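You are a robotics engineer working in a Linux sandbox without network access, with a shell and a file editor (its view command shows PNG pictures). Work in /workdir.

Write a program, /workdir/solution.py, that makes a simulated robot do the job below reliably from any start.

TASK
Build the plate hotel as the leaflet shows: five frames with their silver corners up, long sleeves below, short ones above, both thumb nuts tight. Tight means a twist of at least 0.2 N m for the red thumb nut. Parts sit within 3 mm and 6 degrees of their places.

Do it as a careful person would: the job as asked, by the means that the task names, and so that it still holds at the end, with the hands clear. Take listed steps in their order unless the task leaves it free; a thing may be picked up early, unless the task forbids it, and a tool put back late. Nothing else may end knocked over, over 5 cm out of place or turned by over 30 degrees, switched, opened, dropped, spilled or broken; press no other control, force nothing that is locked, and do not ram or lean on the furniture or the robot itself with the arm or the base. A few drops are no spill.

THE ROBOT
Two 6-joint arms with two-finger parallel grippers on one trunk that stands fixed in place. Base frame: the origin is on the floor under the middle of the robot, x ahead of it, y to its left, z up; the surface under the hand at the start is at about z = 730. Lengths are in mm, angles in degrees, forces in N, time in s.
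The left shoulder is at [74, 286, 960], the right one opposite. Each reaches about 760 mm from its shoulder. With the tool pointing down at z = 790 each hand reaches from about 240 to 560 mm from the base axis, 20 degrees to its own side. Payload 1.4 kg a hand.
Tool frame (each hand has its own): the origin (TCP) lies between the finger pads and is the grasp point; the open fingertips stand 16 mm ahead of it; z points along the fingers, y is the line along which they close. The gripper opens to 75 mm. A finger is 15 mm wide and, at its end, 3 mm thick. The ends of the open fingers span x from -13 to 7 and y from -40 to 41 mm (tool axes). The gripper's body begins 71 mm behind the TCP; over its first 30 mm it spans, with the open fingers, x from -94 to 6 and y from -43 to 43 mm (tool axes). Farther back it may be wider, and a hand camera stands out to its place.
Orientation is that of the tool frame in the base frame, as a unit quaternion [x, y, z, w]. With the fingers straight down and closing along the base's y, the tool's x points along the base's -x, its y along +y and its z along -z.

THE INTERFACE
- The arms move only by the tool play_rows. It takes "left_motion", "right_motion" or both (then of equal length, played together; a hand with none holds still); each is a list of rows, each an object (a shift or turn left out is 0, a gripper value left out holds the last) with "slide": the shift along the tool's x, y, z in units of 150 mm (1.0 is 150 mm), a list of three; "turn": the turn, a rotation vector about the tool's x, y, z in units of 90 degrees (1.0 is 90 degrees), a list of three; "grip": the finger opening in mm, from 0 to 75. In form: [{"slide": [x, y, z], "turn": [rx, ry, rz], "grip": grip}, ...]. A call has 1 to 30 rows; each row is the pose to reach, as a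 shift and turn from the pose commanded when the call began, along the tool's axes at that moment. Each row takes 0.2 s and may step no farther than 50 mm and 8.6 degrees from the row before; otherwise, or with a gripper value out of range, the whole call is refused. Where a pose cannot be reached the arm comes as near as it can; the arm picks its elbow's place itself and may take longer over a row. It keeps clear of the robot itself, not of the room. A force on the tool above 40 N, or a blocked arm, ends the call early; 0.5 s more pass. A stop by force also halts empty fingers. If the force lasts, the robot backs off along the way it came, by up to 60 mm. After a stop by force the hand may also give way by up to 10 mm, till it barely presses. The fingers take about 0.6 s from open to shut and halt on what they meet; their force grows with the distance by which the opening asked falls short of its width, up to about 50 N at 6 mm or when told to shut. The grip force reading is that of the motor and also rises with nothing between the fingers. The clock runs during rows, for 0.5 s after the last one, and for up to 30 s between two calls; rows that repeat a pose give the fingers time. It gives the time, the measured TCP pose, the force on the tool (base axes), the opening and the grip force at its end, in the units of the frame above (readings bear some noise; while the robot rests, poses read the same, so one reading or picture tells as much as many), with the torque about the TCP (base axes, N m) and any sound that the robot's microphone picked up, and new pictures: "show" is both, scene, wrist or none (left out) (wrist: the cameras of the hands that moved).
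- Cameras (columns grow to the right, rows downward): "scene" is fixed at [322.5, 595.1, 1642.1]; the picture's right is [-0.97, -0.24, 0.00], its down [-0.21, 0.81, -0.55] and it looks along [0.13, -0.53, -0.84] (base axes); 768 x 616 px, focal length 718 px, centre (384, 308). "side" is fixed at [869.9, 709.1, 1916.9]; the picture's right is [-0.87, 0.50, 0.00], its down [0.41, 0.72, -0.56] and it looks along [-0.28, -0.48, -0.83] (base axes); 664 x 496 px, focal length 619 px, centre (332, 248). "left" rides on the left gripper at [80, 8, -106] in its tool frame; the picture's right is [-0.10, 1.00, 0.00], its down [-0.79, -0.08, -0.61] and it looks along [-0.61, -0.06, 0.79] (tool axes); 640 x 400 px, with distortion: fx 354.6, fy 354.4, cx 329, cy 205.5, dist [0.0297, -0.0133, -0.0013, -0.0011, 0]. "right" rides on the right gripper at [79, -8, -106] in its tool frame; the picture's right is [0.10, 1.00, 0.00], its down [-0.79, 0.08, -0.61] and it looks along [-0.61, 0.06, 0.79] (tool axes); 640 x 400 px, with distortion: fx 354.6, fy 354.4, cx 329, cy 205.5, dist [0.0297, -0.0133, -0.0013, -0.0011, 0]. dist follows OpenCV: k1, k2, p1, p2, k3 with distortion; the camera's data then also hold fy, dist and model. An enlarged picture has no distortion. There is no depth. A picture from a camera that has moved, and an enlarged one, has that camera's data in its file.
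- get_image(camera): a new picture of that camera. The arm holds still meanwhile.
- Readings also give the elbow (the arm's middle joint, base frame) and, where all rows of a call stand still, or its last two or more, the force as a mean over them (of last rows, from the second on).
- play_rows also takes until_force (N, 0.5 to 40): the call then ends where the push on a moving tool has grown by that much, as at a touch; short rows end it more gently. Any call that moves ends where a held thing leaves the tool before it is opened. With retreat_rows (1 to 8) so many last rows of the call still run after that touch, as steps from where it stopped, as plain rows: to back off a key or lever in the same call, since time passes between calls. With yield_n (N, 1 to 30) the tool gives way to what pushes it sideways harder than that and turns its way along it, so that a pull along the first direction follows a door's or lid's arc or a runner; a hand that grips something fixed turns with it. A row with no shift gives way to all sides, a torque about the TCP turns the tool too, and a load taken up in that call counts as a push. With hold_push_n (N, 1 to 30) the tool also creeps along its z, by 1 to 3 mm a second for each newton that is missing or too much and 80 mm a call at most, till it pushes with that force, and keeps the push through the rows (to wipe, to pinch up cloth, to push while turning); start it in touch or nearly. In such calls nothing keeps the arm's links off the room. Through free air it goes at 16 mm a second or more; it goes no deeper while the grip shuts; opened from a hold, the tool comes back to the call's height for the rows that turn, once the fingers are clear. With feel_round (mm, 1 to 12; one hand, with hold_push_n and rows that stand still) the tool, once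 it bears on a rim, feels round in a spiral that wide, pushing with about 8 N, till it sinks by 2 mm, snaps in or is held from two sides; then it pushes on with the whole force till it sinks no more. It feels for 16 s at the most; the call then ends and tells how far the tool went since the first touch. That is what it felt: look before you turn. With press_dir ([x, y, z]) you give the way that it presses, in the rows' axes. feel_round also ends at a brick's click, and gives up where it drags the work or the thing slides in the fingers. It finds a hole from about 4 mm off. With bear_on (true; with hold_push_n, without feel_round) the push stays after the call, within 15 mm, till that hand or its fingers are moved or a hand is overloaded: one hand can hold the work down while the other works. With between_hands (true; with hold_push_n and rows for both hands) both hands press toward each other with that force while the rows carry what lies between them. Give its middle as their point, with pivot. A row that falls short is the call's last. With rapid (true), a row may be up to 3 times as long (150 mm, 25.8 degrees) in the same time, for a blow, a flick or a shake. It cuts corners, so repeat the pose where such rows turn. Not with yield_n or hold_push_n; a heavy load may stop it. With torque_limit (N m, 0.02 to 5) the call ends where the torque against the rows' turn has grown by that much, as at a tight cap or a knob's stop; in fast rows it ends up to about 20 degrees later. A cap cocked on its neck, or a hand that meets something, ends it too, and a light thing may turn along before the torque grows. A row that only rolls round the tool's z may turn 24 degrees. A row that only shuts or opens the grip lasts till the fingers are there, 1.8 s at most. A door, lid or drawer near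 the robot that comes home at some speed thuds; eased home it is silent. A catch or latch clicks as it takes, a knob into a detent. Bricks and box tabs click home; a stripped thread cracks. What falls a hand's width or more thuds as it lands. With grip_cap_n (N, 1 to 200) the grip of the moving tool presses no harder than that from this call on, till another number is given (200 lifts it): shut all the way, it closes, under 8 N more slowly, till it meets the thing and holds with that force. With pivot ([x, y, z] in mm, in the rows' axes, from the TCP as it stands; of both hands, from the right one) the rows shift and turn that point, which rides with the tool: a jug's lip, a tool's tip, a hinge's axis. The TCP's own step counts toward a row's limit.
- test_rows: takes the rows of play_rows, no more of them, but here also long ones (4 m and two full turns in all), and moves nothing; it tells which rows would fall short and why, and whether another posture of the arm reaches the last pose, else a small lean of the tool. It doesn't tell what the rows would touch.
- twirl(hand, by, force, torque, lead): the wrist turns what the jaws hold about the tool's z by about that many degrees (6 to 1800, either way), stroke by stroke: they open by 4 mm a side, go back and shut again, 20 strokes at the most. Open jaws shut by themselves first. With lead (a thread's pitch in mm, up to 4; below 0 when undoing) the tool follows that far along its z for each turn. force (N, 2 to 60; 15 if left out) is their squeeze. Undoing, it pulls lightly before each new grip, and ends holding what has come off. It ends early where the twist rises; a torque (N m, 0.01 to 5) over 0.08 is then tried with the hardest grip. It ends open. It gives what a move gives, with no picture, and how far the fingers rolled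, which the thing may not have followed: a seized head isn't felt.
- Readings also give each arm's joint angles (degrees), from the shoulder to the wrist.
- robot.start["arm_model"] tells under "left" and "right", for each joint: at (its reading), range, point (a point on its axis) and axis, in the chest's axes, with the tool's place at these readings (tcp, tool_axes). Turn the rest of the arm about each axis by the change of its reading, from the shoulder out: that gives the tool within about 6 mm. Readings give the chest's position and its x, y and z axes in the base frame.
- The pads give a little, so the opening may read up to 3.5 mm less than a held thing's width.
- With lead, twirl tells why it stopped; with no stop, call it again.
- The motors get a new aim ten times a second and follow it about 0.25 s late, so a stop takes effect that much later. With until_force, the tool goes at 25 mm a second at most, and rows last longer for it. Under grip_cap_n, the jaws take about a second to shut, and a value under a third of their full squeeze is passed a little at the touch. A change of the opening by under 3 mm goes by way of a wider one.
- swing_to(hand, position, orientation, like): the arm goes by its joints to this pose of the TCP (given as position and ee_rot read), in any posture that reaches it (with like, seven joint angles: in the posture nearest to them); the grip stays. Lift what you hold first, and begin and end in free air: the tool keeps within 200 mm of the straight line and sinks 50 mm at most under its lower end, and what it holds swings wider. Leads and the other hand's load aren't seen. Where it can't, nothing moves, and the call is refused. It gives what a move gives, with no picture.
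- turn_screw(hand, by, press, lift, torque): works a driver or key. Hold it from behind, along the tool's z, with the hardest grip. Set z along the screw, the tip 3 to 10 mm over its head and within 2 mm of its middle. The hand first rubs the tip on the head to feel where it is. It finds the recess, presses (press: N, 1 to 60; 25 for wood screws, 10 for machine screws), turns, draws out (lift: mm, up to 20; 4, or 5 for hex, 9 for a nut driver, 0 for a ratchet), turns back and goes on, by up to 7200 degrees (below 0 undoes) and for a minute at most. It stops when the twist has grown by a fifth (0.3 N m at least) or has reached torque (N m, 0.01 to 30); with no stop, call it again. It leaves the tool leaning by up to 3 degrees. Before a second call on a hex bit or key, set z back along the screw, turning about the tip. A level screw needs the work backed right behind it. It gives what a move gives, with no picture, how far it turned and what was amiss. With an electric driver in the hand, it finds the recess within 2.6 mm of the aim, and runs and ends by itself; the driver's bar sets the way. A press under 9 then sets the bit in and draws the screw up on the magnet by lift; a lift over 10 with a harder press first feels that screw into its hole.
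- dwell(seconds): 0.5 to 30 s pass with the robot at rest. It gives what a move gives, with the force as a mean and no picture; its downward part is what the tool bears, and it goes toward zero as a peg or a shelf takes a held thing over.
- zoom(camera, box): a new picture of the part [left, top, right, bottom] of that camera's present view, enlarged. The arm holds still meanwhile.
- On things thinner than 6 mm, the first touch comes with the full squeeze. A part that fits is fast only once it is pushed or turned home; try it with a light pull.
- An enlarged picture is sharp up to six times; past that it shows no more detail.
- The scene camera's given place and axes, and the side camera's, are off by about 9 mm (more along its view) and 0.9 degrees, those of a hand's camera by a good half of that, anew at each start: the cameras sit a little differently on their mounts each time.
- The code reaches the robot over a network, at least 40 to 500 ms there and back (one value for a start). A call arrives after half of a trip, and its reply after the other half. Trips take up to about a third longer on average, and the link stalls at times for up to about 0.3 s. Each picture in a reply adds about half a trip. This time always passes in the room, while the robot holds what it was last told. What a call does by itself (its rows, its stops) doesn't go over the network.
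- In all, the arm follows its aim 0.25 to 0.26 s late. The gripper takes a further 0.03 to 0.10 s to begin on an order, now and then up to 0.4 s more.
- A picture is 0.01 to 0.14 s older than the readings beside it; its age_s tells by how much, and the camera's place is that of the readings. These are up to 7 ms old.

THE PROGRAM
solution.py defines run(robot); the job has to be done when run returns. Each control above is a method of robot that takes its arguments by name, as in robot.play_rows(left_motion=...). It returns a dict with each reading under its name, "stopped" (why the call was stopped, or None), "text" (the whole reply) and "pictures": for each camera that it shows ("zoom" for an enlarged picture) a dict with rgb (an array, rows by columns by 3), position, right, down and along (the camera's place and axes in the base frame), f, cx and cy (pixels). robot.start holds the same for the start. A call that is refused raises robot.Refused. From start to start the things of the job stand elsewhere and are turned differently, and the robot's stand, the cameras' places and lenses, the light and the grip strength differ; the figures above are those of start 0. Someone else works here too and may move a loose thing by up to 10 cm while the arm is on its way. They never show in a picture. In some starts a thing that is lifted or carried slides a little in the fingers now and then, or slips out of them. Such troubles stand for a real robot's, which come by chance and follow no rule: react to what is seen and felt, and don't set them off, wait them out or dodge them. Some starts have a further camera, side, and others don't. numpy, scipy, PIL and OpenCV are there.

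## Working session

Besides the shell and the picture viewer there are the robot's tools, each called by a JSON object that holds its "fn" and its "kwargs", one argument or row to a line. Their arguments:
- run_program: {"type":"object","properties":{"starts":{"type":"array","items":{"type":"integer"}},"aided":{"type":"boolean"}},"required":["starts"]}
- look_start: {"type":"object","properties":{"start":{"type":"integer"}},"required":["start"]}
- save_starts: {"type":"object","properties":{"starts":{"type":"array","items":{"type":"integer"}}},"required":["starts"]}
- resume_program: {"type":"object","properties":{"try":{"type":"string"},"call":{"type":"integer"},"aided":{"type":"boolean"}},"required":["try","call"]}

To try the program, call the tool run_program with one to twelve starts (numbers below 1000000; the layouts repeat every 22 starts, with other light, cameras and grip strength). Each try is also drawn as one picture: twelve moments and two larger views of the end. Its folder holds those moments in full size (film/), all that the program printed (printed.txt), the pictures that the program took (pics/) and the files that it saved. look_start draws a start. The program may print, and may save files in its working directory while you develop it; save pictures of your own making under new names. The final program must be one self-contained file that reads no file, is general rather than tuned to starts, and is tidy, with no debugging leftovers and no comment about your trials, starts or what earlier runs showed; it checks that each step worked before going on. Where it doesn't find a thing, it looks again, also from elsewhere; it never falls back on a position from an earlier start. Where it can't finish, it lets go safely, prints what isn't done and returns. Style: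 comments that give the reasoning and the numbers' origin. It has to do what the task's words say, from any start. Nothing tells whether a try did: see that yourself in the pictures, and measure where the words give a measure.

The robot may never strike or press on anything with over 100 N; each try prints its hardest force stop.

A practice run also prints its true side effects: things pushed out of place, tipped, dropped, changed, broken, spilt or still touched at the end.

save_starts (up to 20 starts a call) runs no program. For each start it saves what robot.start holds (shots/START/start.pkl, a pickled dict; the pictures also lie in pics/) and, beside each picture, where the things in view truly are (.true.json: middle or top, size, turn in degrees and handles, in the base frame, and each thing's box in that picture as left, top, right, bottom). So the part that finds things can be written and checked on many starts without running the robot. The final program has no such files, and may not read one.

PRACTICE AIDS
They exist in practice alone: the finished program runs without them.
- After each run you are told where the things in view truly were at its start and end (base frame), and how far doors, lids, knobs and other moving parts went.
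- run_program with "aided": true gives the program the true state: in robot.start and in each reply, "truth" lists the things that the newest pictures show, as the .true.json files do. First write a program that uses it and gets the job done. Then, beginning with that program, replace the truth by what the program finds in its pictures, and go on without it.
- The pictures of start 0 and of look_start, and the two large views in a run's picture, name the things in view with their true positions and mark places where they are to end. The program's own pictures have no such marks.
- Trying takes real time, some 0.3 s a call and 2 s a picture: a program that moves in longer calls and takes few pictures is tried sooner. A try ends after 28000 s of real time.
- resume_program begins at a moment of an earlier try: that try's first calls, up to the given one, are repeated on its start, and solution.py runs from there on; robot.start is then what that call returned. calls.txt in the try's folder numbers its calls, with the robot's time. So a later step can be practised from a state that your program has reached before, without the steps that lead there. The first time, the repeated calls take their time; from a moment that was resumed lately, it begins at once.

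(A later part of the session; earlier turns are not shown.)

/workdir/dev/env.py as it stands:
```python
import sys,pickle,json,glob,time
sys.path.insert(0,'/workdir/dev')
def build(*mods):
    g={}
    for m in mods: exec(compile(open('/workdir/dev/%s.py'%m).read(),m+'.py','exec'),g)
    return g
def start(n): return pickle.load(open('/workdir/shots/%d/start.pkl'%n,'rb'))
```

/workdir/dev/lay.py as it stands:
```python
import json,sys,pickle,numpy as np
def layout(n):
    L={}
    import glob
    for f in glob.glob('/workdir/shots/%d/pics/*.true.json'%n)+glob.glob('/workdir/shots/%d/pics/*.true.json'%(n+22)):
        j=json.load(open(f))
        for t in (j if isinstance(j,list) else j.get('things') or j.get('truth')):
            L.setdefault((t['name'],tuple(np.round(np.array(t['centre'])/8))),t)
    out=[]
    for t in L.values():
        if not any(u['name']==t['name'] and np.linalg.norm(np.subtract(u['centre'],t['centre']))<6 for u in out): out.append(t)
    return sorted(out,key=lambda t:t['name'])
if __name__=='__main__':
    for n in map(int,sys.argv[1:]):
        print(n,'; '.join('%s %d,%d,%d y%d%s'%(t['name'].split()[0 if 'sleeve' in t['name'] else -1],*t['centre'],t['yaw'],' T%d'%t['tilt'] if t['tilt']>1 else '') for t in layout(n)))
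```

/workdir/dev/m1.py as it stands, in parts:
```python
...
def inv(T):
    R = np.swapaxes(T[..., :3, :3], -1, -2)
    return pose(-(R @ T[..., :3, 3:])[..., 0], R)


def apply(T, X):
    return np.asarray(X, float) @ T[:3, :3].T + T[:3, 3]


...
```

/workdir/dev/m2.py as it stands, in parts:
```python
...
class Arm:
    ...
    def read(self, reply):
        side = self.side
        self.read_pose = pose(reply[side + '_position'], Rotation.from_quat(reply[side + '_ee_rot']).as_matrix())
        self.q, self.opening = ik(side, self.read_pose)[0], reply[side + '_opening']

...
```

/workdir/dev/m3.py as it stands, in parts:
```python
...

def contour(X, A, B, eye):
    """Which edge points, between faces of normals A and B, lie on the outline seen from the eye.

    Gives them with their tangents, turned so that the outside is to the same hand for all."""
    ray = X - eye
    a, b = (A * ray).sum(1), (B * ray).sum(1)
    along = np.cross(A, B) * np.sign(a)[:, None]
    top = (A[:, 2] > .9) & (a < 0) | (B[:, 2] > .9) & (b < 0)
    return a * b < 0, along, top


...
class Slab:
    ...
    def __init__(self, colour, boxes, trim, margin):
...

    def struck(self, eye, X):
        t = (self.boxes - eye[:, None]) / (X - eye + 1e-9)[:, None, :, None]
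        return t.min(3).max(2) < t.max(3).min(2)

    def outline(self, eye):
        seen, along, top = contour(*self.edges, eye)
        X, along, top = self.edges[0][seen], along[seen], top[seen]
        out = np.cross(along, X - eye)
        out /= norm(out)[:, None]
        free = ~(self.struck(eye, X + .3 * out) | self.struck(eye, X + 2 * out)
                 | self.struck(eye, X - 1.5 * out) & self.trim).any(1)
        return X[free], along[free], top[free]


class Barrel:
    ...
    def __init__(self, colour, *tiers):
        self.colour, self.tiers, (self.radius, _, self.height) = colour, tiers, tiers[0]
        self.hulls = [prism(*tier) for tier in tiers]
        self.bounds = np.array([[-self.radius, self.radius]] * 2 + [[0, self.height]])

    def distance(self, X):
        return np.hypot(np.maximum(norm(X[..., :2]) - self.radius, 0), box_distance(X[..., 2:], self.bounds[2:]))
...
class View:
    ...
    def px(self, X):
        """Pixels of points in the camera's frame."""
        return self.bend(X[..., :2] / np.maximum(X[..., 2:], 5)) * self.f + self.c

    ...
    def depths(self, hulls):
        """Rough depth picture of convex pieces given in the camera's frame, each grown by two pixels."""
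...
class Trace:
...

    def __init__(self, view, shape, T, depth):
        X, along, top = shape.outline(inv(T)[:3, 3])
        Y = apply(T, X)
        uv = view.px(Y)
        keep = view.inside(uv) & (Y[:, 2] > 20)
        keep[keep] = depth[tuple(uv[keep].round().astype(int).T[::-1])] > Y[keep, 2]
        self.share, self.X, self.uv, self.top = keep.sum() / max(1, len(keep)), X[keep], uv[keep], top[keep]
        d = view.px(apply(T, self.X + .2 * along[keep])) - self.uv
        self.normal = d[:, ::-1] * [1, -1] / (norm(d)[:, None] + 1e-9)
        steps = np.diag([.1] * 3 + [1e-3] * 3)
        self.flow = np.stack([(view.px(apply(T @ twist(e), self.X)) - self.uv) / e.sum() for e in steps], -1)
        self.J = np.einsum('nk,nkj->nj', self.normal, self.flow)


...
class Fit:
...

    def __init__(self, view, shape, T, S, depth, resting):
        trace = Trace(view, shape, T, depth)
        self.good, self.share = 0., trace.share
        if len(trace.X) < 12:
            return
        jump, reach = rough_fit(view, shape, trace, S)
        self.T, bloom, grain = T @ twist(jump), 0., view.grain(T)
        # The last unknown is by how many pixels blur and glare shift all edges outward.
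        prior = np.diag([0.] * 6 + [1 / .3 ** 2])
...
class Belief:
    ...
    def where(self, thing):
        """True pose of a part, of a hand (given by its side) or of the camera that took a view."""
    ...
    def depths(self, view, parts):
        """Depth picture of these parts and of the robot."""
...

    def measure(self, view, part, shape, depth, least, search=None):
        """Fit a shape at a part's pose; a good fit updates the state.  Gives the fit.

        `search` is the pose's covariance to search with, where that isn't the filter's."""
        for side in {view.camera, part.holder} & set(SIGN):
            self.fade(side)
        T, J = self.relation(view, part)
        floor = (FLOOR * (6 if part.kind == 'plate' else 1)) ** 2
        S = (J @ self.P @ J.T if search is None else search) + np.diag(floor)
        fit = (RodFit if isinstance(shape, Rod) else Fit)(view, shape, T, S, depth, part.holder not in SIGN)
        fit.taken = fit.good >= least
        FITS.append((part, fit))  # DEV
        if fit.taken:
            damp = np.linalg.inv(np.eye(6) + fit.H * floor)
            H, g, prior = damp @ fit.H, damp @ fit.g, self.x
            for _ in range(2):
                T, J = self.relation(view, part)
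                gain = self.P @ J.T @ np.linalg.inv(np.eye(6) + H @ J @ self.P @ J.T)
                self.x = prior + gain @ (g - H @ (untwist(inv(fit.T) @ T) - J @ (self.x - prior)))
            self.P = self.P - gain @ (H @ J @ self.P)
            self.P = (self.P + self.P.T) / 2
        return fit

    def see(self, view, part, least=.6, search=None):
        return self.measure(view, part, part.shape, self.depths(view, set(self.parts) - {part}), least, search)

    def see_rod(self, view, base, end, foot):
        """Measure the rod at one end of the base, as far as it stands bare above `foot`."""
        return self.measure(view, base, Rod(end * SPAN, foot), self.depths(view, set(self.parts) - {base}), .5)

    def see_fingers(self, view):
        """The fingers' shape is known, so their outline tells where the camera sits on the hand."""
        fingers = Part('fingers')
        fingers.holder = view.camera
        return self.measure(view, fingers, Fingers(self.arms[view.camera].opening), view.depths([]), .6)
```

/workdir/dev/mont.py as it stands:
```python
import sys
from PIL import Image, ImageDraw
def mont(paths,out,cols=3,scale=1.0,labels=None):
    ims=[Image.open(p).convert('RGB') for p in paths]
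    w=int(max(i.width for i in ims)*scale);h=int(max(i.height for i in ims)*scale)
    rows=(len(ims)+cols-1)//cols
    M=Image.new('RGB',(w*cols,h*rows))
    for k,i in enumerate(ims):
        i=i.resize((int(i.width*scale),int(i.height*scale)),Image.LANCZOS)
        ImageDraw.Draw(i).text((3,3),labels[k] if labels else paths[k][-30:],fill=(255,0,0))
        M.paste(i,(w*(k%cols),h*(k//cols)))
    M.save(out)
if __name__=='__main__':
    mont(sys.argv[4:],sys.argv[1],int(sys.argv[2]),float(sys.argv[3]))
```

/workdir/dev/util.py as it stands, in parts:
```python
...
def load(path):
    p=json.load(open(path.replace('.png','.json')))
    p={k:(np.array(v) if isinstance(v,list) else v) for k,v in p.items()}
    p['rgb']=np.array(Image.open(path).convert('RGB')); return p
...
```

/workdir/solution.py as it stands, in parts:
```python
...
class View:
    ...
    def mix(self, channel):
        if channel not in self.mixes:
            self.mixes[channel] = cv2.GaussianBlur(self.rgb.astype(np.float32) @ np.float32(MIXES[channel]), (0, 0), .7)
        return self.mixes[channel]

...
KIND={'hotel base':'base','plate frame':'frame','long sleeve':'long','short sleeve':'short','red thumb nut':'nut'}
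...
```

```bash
    if save: NPIC[0]+=1;cv2.imwrite('d%03d_%s.jpg'%(NPIC[0],name or view.camera),im[...,::-1],[cv2.IMWRITE_JPEG_QUALITY,80])
    return im
def compare(B,truth):
    """match parts to truth; returns text"""
    out=[];left=list(B.parts)
    for t in truth:
        k=KIND.get(t['name']);L=[p for p in left if p.kind==k]
        d=lambda p:apply(B.where(p),[0,0,HALFH[k]])-t['centre']
        p=min(L,key=lambda p:norm(d(p))) if L else None
        if p is None or norm(d(p))>40: out.append((k,None,t));continue
        left.remove(p);T=B.where(p)
        out.append((k,np.r_[d(p),wrap(yaw_of(T)/DEG-t['yaw'],180) if k in('frame','base') else np.arccos(abs(T[2,2]))/DEG-t['tilt']],t))
    return out,[p for p in left if p.kind!='plate']
E
cat > b6.py <<'E'
from env import *
globals().update(build('m1','m2','m3','m5','dbg'))
from lay import layout
from PIL import Image
for n in (map(int,sys.argv[1:]) if sys.argv[1:] else range(40)):
    s=start(n);arms={k:Arm(k,s) for k in SIGN};B=World(arms);V={k:View(k,p) for k,p in s['pictures'].items()};t0=time.time();ims=[]
    for k in SIGN: B.mounts[k]=inv(arms[k].read_pose)@V[k].given;B.see_fingers(V[k])
    FITS.clear();c=[]
    for k in ('scene','side','left','right'):
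        if k in V: c.append(len(B.survey(V[k])));ims.append(draw(B,V[k],save=False,hulls=True))
    m,extra=compare(B,layout(n%22));E=np.array([e for _,e,_ in m if e is not None]);R=B.room()
    print(n,c,'%.1fs'%(time.time()-t0),'plate',None if R is None else (R[:2,3].round(),round(yaw_of(R)/DEG,1)),'err',E.mean(0)[:2],abs(E-E.mean(0)*[1,1,0,0]).max(0),'miss',[(k,t['centre'][:2]) for k,e,t in m if e is None],'extra',[(p.kind,B.where(p)[:2,3].round(),p.votes) for p in extra])
    if sys.argv[1:]:
        for i,im in enumerate(ims): Image.fromarray(im).save('/tmp/v%d_%d.png'%(n,i))
E
python3 b6.py
```

```text
from functools import lru_cache

import cv2
import numpy as np
from scipy.spatial.transform import Rotation

DEG = np.pi / 180
UP = np.array([0., 0., 1.])
0 [12, 13, 15, 13] 2.2s plate (array([407.,  25.]), np.float64(-0.3)) err [-2.94 -5.77] [1.83 2.44 1.02 0.76] miss [('long', [417.0, 16.0])] extra []
1 [16, 15, 6, 14] 1.9s plate (array([414.,  35.]), np.float64(0.3)) err [4.75 5.38] [1.97 1.38 0.72 0.65] miss [('nut', [437.0, -244.0])] extra []
2 [12, 13, 12, 13] 2.3s plate None err [-2.28 -1.08] [1.75 1.14 3.42 0.62] miss [] extra []
3 [12, 16, 12, 8] 2.1s plate None err [ 0.88 -1.62] [3.59 2.9  2.11 0.94] miss [] extra []
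4 [13, 14, 7, 11] 1.8s plate (array([467., -22.]), np.float64(0.1)) err [ 7.38 -1.91] [1.58 1.34 0.59 0.59] miss [('nut', [406.0, -329.0])] extra []
5 [8, 15, 14, 15] 2.0s plate (array([412.,  36.]), np.float64(0.7)) err [3.17 6.22] [4.   3.16 0.92 0.88] miss [] extra []
6 [12, 14, 8, 8] 1.8s plate (array([363.,  21.]), np.float64(-0.2)) err [ 3.22 -8.97] [ 1.82  1.57  3.67 89.81] miss [('nut', [312.0, -317.0]), ('short', [276.0, 79.0]), ('short', [348.0, 2.0])] extra []
7 [15, 11, 12, 15] 2.3s plate None err [5.84 1.34] [4.58 3.56 0.67 1.21] miss [] extra []
8 [13, 9, 10, 10] 1.9s plate (array([400.,  31.]), np.float64(-0.5)) err [-9.49 -0.07] [3.46 3.76 0.74 0.65] miss [('short', [450.0, -123.0])] extra []
9 [13, 10, 10, 9] 1.6s plate (array([316.,  26.]), np.float64(-0.2)) err [ 6.71 -4.4 ] [1.89 1.78 0.43 0.61] miss [('long', [315.0, 80.0]), ('frame', [278.0, 267.0])] extra []
10 [6, 9, 11, 14] 2.1s plate None err [ 1.7 -0.6] [2.24 2.06 2.4  0.84] miss [] extra []
11 [17, 11, 14, 16] 2.0s plate (array([362., -18.]), np.float64(0.1)) err [2.24 2.48] [1.06 1.24 0.68 0.59] miss [] extra []
12 [12, 14, 14, 12] 2.0s plate (array([407.,  25.]), np.float64(-0.1)) err [-3.46 -6.09] [1.07 1.05 0.71 0.54] miss [('long', [422.0, -11.0])] extra []
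13 [16, 15, 7, 10] 1.7s plate (array([429., -70.]), np.float64(0.5)) err [19.89  0.32] [3.24 2.08 0.59 0.98] miss [('short', [379.0, 75.0])] extra []
14 [17, 11, 12, 15] 2.0s plate (array([406.,  36.]), np.float64(0.0)) err [-3.92  5.9 ] [1.22 1.35 0.43 2.8 ] miss [] extra []
15 [7, 16, 15, 14] 2.4s plate None err [10.28 -6.46] [1.64 1.67 1.36 0.69] miss [] extra []
16 [12, 12, 5, 13] 1.8s plate (array([420.,  28.]), np.float64(0.1)) err [10.69 -1.95] [ 2.64  3.37  3.79 89.67] miss [('short', [389.0, 35.0])] extra []
17 [6, 12, 14, 12] 2.4s plate None err [-3.92  0.38] [1.6  1.44 1.77 0.49] miss [] extra []
18 [7, 16, 11, 11] 1.7s plate (array([360.,  32.]), np.float64(-0.5)) err [-0.06  1.12] [2.91 3.27 0.88 0.89] miss [] extra []
19 [15, 15, 12, 16] 2.0s plate (array([413., -68.]), np.float64(0.2)) err [3.69 1.87] [1.39 0.91 0.64 0.52] miss [('short', [408.0, -96.0])] extra []
20 [13, 12, 6, 14] 1.8s plate (array([413., -17.]), np.float64(0.5)) err [4.03 3.15] [3.13 2.03 0.38 0.91] miss [('nut', [406.0, -286.0])] extra []
21 [9, 13, 13, 12] 1.8s plate (array([300.,  28.]), np.float64(-0.6)) err [-9.39 -2.89] [3.06 2.62 1.02 1.15] miss [] extra []
22 [3, 2, 11, 9] 2.0s plate None err [-1.4   3.41] [7.23 6.29 3.32 1.02] miss [('base', [638.0, 54.0]), ('frame', [526.0, 324.0])] extra []
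23 [12, 12, 13, 12] 2.1s plate (array([411.,  29.]), np.float64(-0.0)) err [ 1.22 -0.97] [0.53 0.72 0.59 0.57] miss [('nut', [348.0, -221.0])] extra []
24 [8, 13, 12, 11] 1.9s plate (array([407.,  30.]), np.float64(-0.0)) err [-2.36  0.15] [ 3.14  2.74  3.81 89.98] miss [('short', [434.0, -29.0]), ('short', [413.0, 51.0])] extra []
25 [13, 14, 7, 9] 2.1s plate None err [ 1.69 -1.48] [ 4.22  2.56  4.48 89.4 ] miss [('nut', [488.0, -274.0])] extra []
26 [15, 15, 7, 15] 1.9s plate (array([464., -22.]), np.float64(0.0)) err [ 4.75 -2.28] [0.73 0.96 0.84 0.41] miss [] extra []
27 [15, 12, 12, 15] 2.1s plate (array([417.,  29.]), np.float64(0.1)) err [ 7.19 -1.8 ] [3.56 1.35 0.64 0.39] miss [] extra []
28 [13, 12, 6, 11] 2.2s plate None err [ 6.07 -1.43] [ 0.96  1.65  5.6  89.91] miss [] extra []
29 [12, 13, 13, 14] 2.5s plate None err [4.27 7.61] [3.06 2.35 0.93 0.89] miss [] extra []
30 [14, 16, 10, 12] 1.9s plate (array([404.,  27.]), np.float64(-0.5)) err [-5.96 -3.8 ] [3.46 3.47 0.59 0.6 ] miss [] extra []
31 [9, 14, 12, 10] 2.2s plate None err [ 6.37 -1.24] [0.89 1.52 1.51 0.36] miss [] extra []
32 [13, 15, 5, 13] 2.2s plate None err [ 2.17 -5.46] [3.19 2.43 1.28 1.03] miss [] extra []
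33 [9, 14, 14, 11] 2.1s plate (array([364., -19.]), np.float64(-0.1)) err [4.15 0.49] [1.19 1.45 0.31 0.6 ] miss [('nut', [325.0, -265.0])] extra []
34 [8, 14, 13, 10] 1.9s plate (array([405.,  28.]), np.float64(-1.1)) err [-4.55 -3.77] [5.68 4.36 0.92 1.52] miss [('long', [422.0, -11.0]), ('frame', [428.0, -338.0])] extra []
35 [11, 15, 15, 14] 2.0s plate (array([423., -68.]), np.float64(0.6)) err [13.55  2.63] [3.98 2.68 0.68 1.07] miss [] extra []
36 [6, 16, 11, 15] 1.9s plate (array([408.,  37.]), np.float64(0.1)) err [-1.63  6.74] [1.34 1.48 0.54 2.87] miss [] extra []
37 [15, 10, 14, 14] 2.4s plate None err [ 6.5  -2.35] [2.51 2.36 0.9  0.81] miss [] extra []
38 [14, 13, 11, 13] 2.1s plate (array([415.,  29.]), np.float64(0.0)) err [ 5.3  -1.61] [1.12 1.26 0.57 0.53] miss [('nut', [379.0, -298.0]), ('short', [389.0, 35.0])] extra []
39 [9, 11, 10, 9] 2.1s plate None err [-0.74  0.26] [2.16 1.99 2.56 0.69] miss [('short', [283.0, -312.0])] extra []
```

```bash
cd /workdir/dev; python3 - <<'E'
s=open('m3.py').read()
s=s.replace('''def contour(X, A, B, eye):''','''def crossing(eye, X, boxes):
    """Where each ray from the eye through a point enters each box, as a share of the way; inf if it misses."""
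    t = (boxes - eye[:, None]) / (X - eye + 1e-9)[:, None, :, None]
    enters, leaves = t.min(3).max(2), t.max(3).min(2)
    return np.where((enters < leaves) & (leaves > 0), enters, np.inf)


def contour(X, A, B, eye):''')
s=s.replace('''    def struck(self, eye, X):
        t = (self.boxes - eye[:, None]) / (X - eye + 1e-9)[:, None, :, None]
        return t.min(3).max(2) < t.max(3).min(2)

''','')
s=s.replace('''        free = ~(self.struck(eye, X + .3 * out) | self.struck(eye, X + 2 * out)
                 | self.struck(eye, X - 1.5 * out) & self.trim).any(1)
''','''        beside, beyond, within = (np.isfinite(crossing(eye, X + k * out, self.boxes)) for k in (.3, 2, -1.5))
        free = ~(beside | beyond | within & self.trim).any(1)
''')
s=s.replace('''        self.bounds = np.array([[-self.radius, self.radius]] * 2 + [[0, self.height]])
''','''        self.bounds = np.array([[-self.radius, self.radius]] * 2 + [[0, self.height]])
        self.boxes = self.bounds[None] * [[.9], [.9], [1]]
''')
s=s.replace('''    def __init__(self, view, shape, T, depth):
        X, along''','''    def __init__(self, view, shape, T, hidden):
        X, along''')
s=s.replace("keep[keep] = depth[tuple(uv[keep].round().astype(int).T[::-1])] > Y[keep, 2]","keep[keep] = ~hidden(Y[keep])")
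s=s.replace("S, depth, resting","S, hidden, resting").replace("T, depth)","T, hidden)").replace("shape, depth, least","shape, hidden, least").replace("T, S, depth, part","T, S, hidden, part")
s=s.replace('''    def measure(self, view''','''    def cover(self, view, but):
        """Gives a test of which points in the camera's frame are hidden by the robot or by other parts."""
        depth, eye = self.depths(view, []), self.where(view)
        others = [(inv(self.where(p)) @ eye, p.shape.boxes + [[-.7, .7], [-.7, .7], [0, 0]]) for p in self.parts if p is not but]

        def hidden(Y):
            out = depth[tuple(view.px(Y).round().astype(int).T[::-1])] < Y[:, 2]
            for T, boxes in others:
                out |= crossing(T[:3, 3], apply(T, Y), boxes).min(1) < 1 - 2 / Y[:, 2]
            return out
        return hidden

    def measure(self, view''')
s=s.replace("self.depths(view, set(self.parts) - {part}), least","self.cover(view, part), least").replace("self.depths(view, set(self.parts) - {base})","self.cover(view, base)")
s=s.replace("view.depths([]), .6)","lambda Y: Y[:, 2] < 0, .6)")
open('m3.py','w').write(s)
E
python3 b6.py | sed 's/np.float64//;s/array//g'; python3 b6.py 7 22 10 34; python3 mont.py /tmp/m.png 2 0.6 /tmp/v7_0.png /tmp/v22_0.png /tmp/v10_0.png /tmp/v34_0.png
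```

```text
0 [13, 14, 16, 14] 2.9s plate (([407.,  25.]), (-0.3)) err [-3.1  -5.52] [1.85 2.45 1.   0.72] miss [] extra []
1 [16, 16, 6, 13] 2.5s plate (([415.,  35.]), (0.3)) err [4.8  5.43] [1.93 1.44 0.69 0.65] miss [('nut', [437.0, -244.0])] extra []
2 [12, 13, 13, 13] 2.9s plate None err [-2.28 -1.08] [1.72 1.14 3.41 0.65] miss [] extra []
3 [12, 16, 12, 8] 2.6s plate None err [ 0.93 -1.71] [3.61 2.9  2.13 0.95] miss [] extra []
4 [13, 14, 7, 10] 2.4s plate (([467., -22.]), (0.1)) err [ 7.38 -1.69] [1.51 1.15 0.59 0.55] miss [('nut', [406.0, -329.0])] extra []
5 [8, 15, 14, 15] 2.8s plate (([412.,  36.]), (0.7)) err [3.18 6.21] [4.02 3.16 0.92 0.88] miss [] extra []
6 [12, 14, 9, 9] 2.3s plate (([361.,  18.]), (-0.3)) err [  1.82 -12.79] [ 2.35  1.73  3.68 89.84] miss [('nut', [312.0, -317.0]), ('short', [276.0, 79.0])] extra []
7 [16, 11, 12, 15] 3.1s plate None err [5.73 1.16] [5.17 3.57 0.61 1.2 ] miss [] extra []
8 [13, 9, 10, 10] 2.4s plate (([400.,  31.]), (-0.5)) err [-9.53 -0.08] [3.47 3.76 0.74 0.65] miss [('short', [450.0, -123.0])] extra []
9 [13, 11, 11, 10] 2.0s plate (([316.,  26.]), (-0.2)) err [ 6.72 -4.35] [1.86 1.9  0.42 0.63] miss [('frame', [278.0, 267.0])] extra []
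10 [6, 9, 11, 13] 2.8s plate None err [ 1.63 -0.55] [2.28 1.92 2.43 0.85] miss [('nut', [378.0, -293.0])] extra []
11 [17, 11, 15, 16] 2.9s plate (([362., -18.]), (0.1)) err [2.17 2.53] [1.13 1.29 0.71 0.59] miss [] extra []
12 [13, 15, 15, 13] 2.9s plate (([405.,  22.]), (-0.2)) err [-5.65 -9.07] [1.61 1.64 0.75 0.65] miss [] extra []
13 [16, 15, 7, 10] 2.3s plate (([429., -70.]), (0.5)) err [19.89  0.35] [3.21 2.07 0.55 0.97] miss [('short', [379.0, 75.0])] extra []
14 [17, 13, 12, 15] 3.2s plate (([412.,  31.]), (0.1)) err [2.73 1.16] [1.14 1.51 0.38 2.75] miss [] extra []
15 [7, 16, 15, 14] 3.4s plate None err [10.12 -6.89] [1.62 1.7  1.39 0.65] miss [] extra []
16 [12, 12, 5, 14] 2.4s plate (([420.,  29.]), (0.1)) err [10.7 -1.8] [ 2.71  3.41  3.83 89.65] miss [] extra []
17 [6, 12, 14, 12] 3.0s plate None err [-3.87  0.43] [1.62 1.44 1.65 0.5 ] miss [] extra []
18 [7, 16, 11, 12] 2.1s plate (([360.,  31.]), (-0.5)) err [-0.05  0.14] [3.15 3.81 0.85 0.95] miss [] extra []
19 [15, 16, 13, 17] 2.9s plate (([413., -68.]), (0.2)) err [3.6  1.75] [1.37 0.91 0.63 0.52] miss [] extra []
20 [13, 12, 6, 14] 2.5s plate (([413., -17.]), (0.5)) err [3.99 3.13] [3.14 2.04 0.39 0.9 ] miss [('nut', [406.0, -286.0])] extra []
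21 [8, 14, 13, 12] 2.1s plate (([300.,  28.]), (-0.6)) err [-9.25 -2.91] [3.06 2.67 0.92 1.11] miss [] extra []
22 [3, 2, 11, 9] 2.2s plate None err [-1.4   3.41] [7.23 6.29 3.32 1.02] miss [('base', [638.0, 54.0]), ('frame', [526.0, 324.0])] extra []
23 [12, 13, 13, 13] 2.7s plate (([411.,  29.]), (-0.0)) err [ 1.17 -1.05] [0.52 0.74 0.6  0.58] miss [('nut', [348.0, -221.0])] extra []
24 [8, 15, 13, 13] 2.4s plate (([407.,  30.]), (-0.0)) err [-2.51  0.42] [ 3.69  2.9   3.01 89.99] miss [] extra []
25 [13, 14, 7, 8] 2.6s plate None err [ 1.37 -1.18] [ 1.95  3.34  3.6  89.89] miss [('nut', [488.0, -274.0])] extra []
26 [15, 15, 8, 15] 2.4s plate (([464., -22.]), (0.0)) err [ 4.84 -2.25] [0.79 0.98 0.76 0.46] miss [] extra []
27 [15, 12, 12, 15] 2.4s plate (([417.,  28.]), (0.1)) err [ 7.21 -1.87] [3.56 1.35 0.64 0.41] miss [] extra []
28 [13, 12, 7, 11] 2.5s plate None err [ 5.98 -1.5 ] [ 0.98  1.63  5.6  89.92] miss [] extra []
29 [12, 13, 13, 14] 2.9s plate None err [4.35 7.6 ] [3.03 2.35 0.97 0.9 ] miss [] extra []
30 [14, 16, 10, 12] 2.2s plate (([404.,  27.]), (-0.5)) err [-6.   -3.77] [3.48 3.47 0.63 0.61] miss [] extra []
31 [9, 14, 12, 10] 2.4s plate None err [ 6.25 -1.27] [0.86 1.46 1.48 0.37] miss [] extra []
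32 [13, 15, 5, 13] 2.4s plate None err [ 2.14 -5.45] [3.19 2.43 1.26 1.03] miss [] extra []
33 [9, 14, 14, 11] 2.3s plate (([364., -19.]), (-0.1)) err [4.11 0.34] [1.22 1.48 0.36 0.6 ] miss [('nut', [325.0, -265.0])] extra []
34 [8, 15, 14, 11] 2.2s plate (([405.,  28.]), (-1.1)) err [-4.96 -3.92] [5.84 4.45 0.82 1.54] miss [('frame', [428.0, -338.0])] extra []
35 [11, 15, 15, 14] 2.6s plate (([423., -68.]), (0.6)) err [13.56  2.56] [3.99 2.73 0.71 1.07] miss [] extra []
36 [6, 16, 11, 15] 2.4s plate (([408.,  37.]), (0.1)) err [-1.58  6.74] [1.33 1.47 0.42 2.76] miss [] extra []
37 [15, 10, 14, 14] 3.3s plate None err [ 6.52 -2.35] [2.52 2.35 0.9  0.81] miss [] extra []
38 [14, 13, 12, 14] 2.8s plate (([415.,  29.]), (0.0)) err [ 5.39 -1.59] [1.16 1.34 0.57 0.53] miss [('nut', [379.0, -298.0])] extra []
39 [9, 11, 10, 9] 2.7s plate None err [-0.73  0.2 ] [2.12 1.98 2.54 0.71] miss [('short', [283.0, -312.0])] extra []
7 [16, 11, 12, 15] 3.3s plate None err [5.73 1.16] [5.17 3.57 0.61 1.2 ] miss [] extra []
22 [3, 2, 11, 9] 2.2s plate None err [-1.4   3.41] [7.23 6.29 3.32 1.02] miss [('base', [638.0, 54.0]), ('frame', [526.0, 324.0])] extra []
10 [6, 9, 11, 13] 2.8s plate None err [ 1.63 -0.55] [2.28 1.92 2.43 0.85] miss [('nut', [378.0, -293.0])] extra []
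34 [8, 15, 14, 11] 2.3s plate (array([405.,  28.]), np.float64(-1.1)) err [-4.96 -3.92] [5.84 4.45 0.82 1.54] miss [('frame', [428.0, -338.0])] extra []
```

View /tmp/m.png

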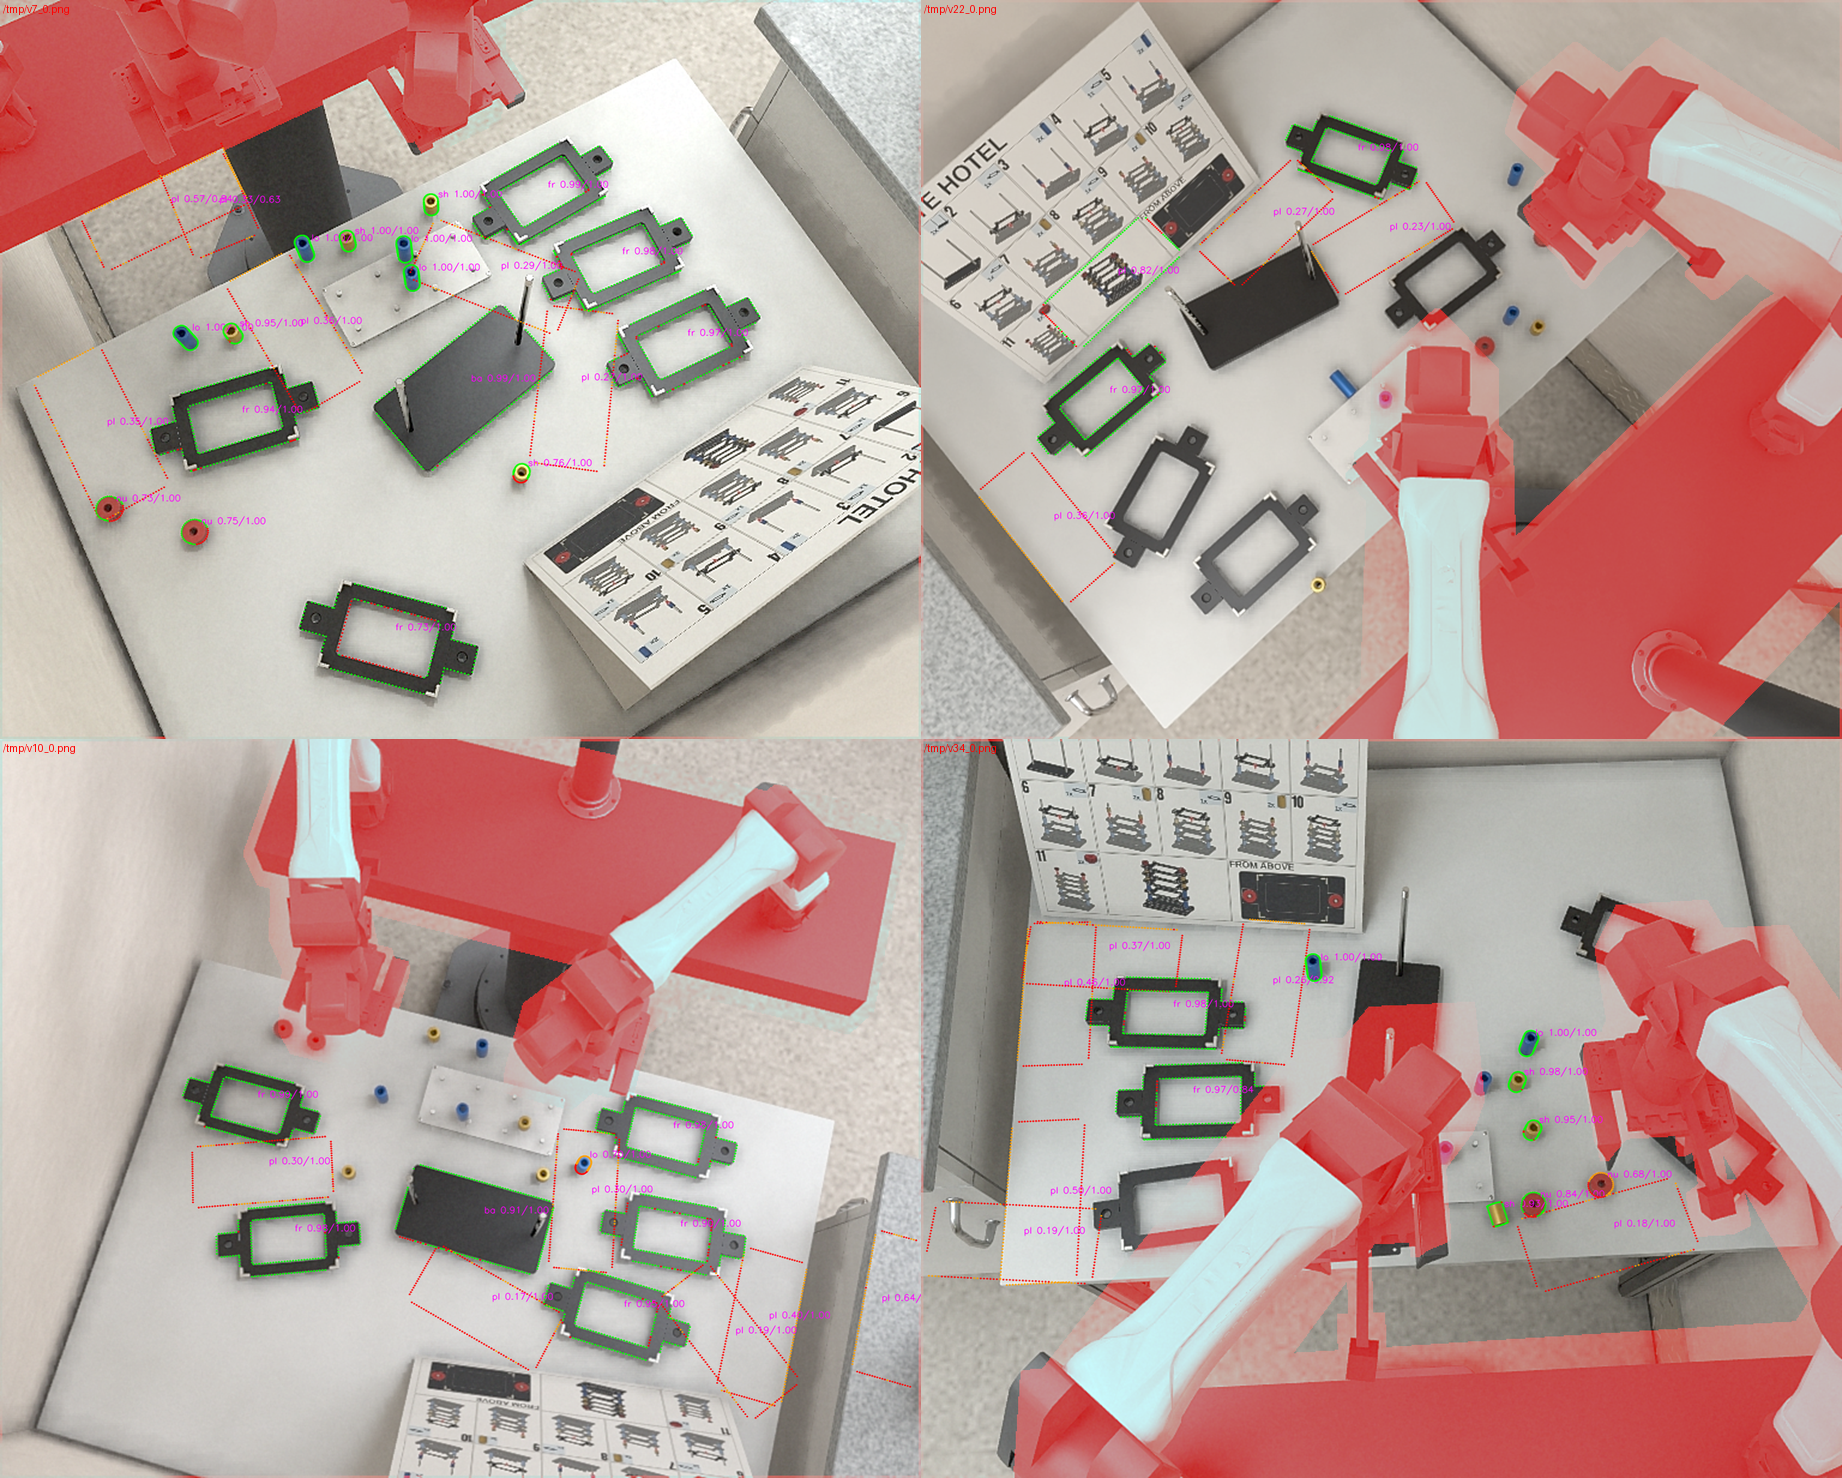

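```bash
cd /workdir/dev; cat > b7.py <<'E'
from env import *
globals().update(build('m1','m2','m3','m5','dbg'))
from util import load
from PIL import Image
S={};bg=[];crops=[]
for n in range(40):
    for cam in ('scene','side','left','right'):
        f='/workdir/shots/%d/pics/000_%s.png'%(n,cam)
        try: v=View(cam,load(f));T=json.load(open(f.replace('.png','.true.json')))['things']
        except FileNotFoundError: continue
        rgb=v.mix('steel')+10;L=np.log(rgb/np.median(rgb[::4,::4],(0,1)));r,g,b=L.transpose(2,0,1)
        for t in T:
            k=KIND[t['name']]
            if k in('frame','base'): continue
            x0,y0,x1,y1=t['box'];sl=np.s_[max(y0,0):y1+1,max(x0,0):x1+1]
            c={'long':b-r,'short':(r+g)/2-b,'nut':r-g}[k][sl].ravel()
            if c.size<50 or c.max()<.25: continue
            i=np.argsort(-c)[:int(c.size*.45)]
            S.setdefault(k,[]).append([np.median(a[sl].ravel()[i]) for a in (r-g,g-b,b-r)]+[c[i[-1]]])
            if k=='nut' and cam=='scene' and len(crops)<48: crops.append(cv2.resize(v.rgb[max(0,(y0+y1)//2-16):(y0+y1)//2+16,max(0,(x0+x1)//2-16):(x0+x1)//2+16],(128,128),interpolation=cv2.INTER_CUBIC))
for k,a in S.items(): print(k,len(a));print(np.percentile(a,[2,10,50,90,98],axis=0))
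Image.fromarray(np.vstack([np.hstack(crops[i:i+12]) for i in range(0,48,12)])).save('/tmp/m.png')
E
python3 b7.py
```

```text
Traceback (most recent call last):
  File "/workdir/dev/b7.py", line 15, in <module>
    x0,y0,x1,y1=t['box'];sl=np.s_[max(y0,0):y1+1,max(x0,0):x1+1]
                ~^^^^^^^
KeyError: 'box'
```

View /tmp/m.png

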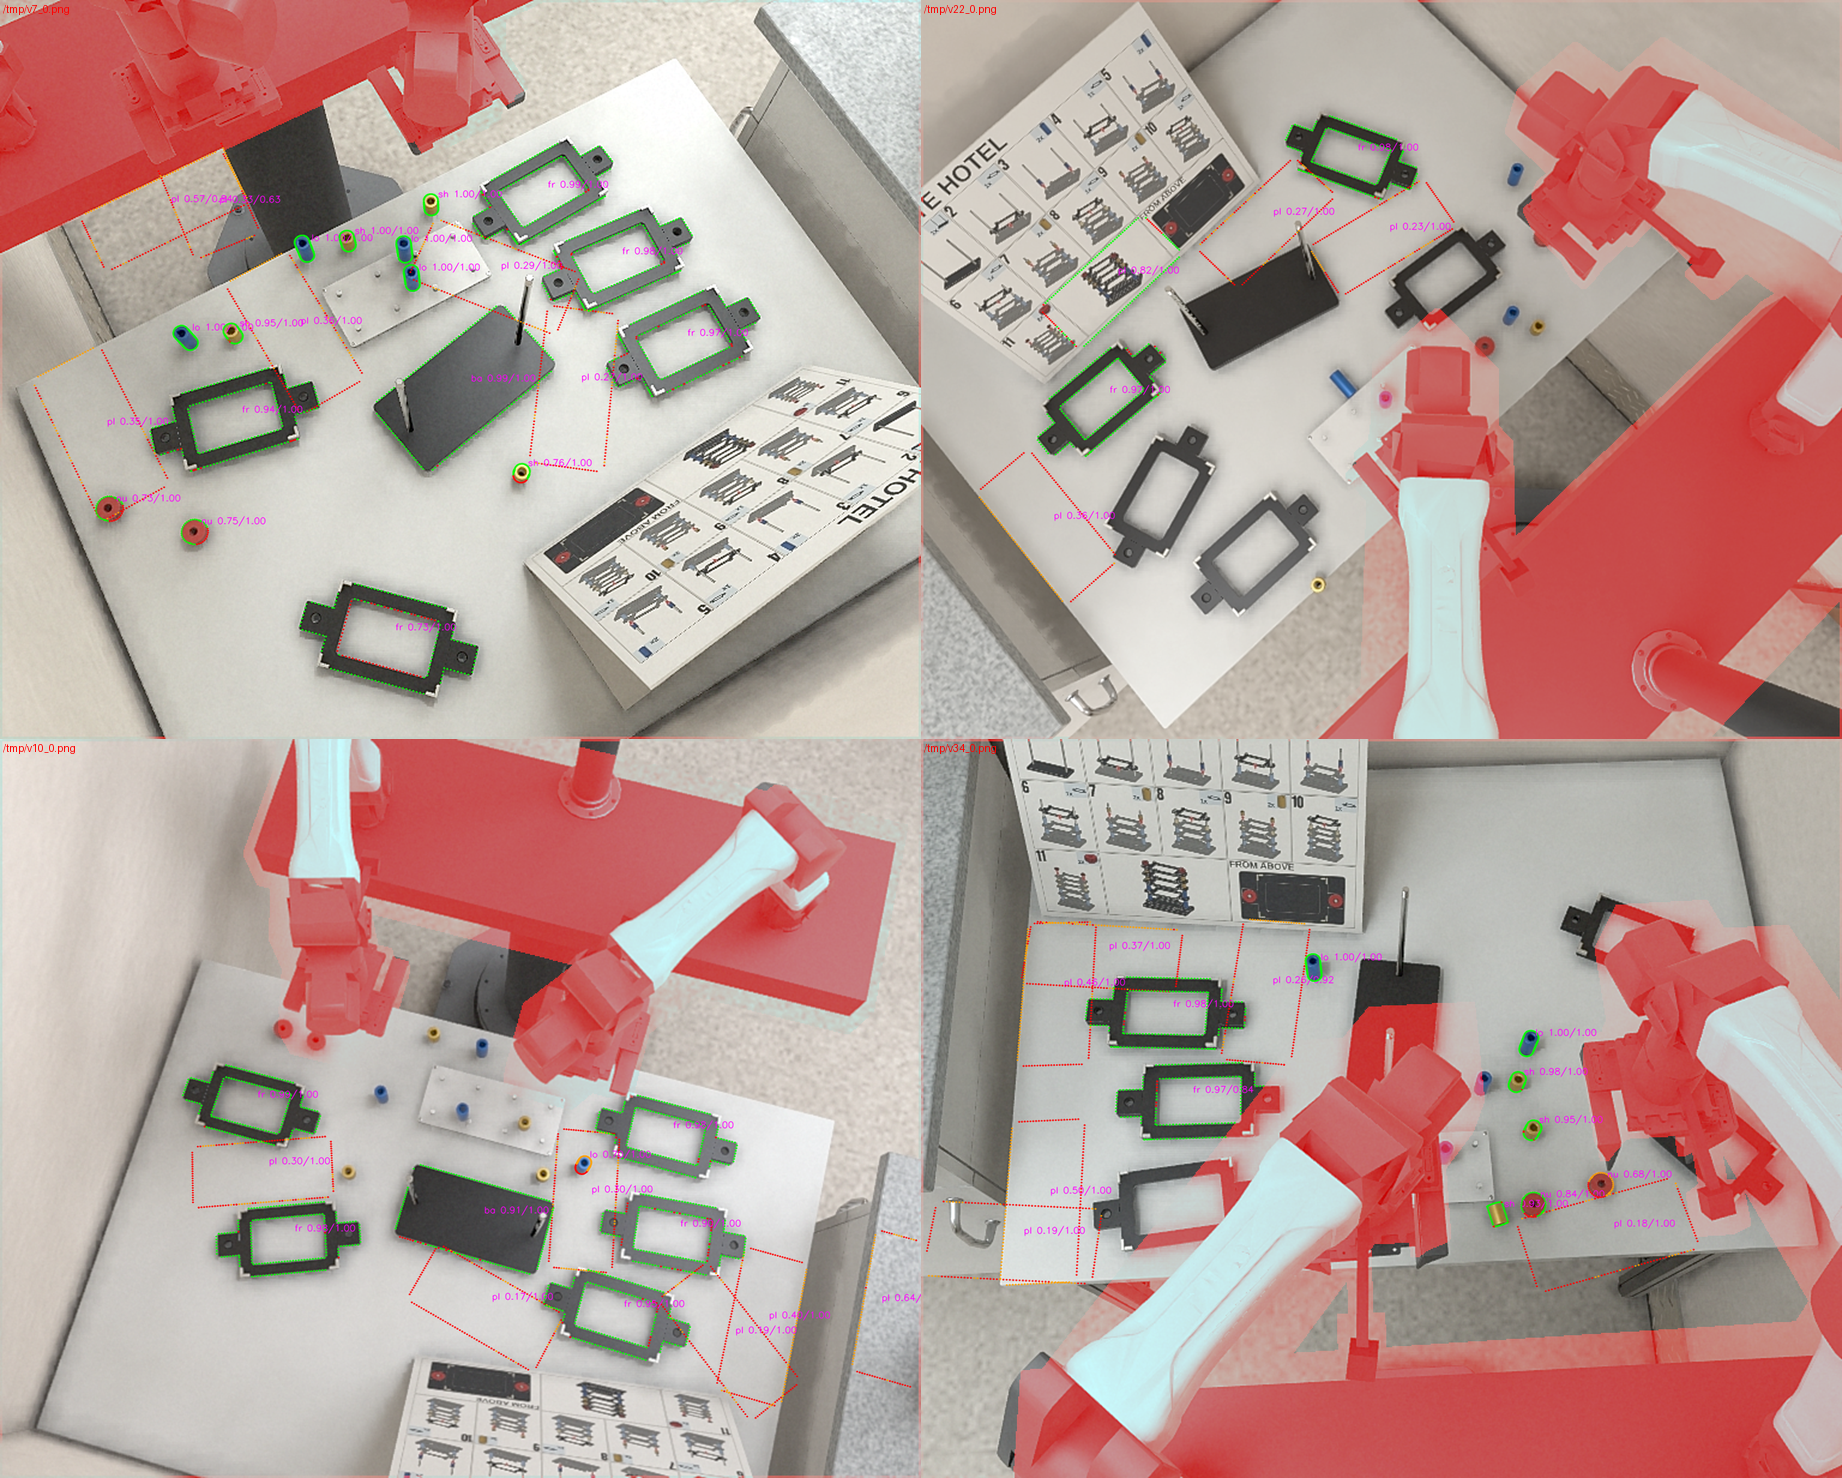

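```bash
cd /workdir/dev; sed -i "s/if k in('frame','base'): continue/if k in('frame','base') or 'box' not in t: continue/" b7.py; rm /tmp/m.png; python3 b7.py
```

```text
long 553
[[-0.69 -0.6   0.61  0.24]
 [-0.66 -0.59  0.92  0.46]
 [-0.56 -0.56  1.13  0.69]
 [-0.41 -0.5   1.25  0.92]
 [-0.23 -0.37  1.29  1.06]]
short 517
[[ 0.14  0.42 -1.03  0.24]
 [ 0.18  0.53 -0.99  0.39]
 [ 0.2   0.68 -0.89  0.53]
 [ 0.22  0.77 -0.71  0.67]
 [ 0.24  0.8  -0.55  0.74]]
nut 263
[[ 0.7  -0.01 -1.15  0.26]
 [ 0.85  0.01 -1.1   0.55]
 [ 0.97  0.04 -1.02  0.81]
 [ 1.04  0.06 -0.88  0.9 ]
 [ 1.08  0.08 -0.7   0.94]]
```

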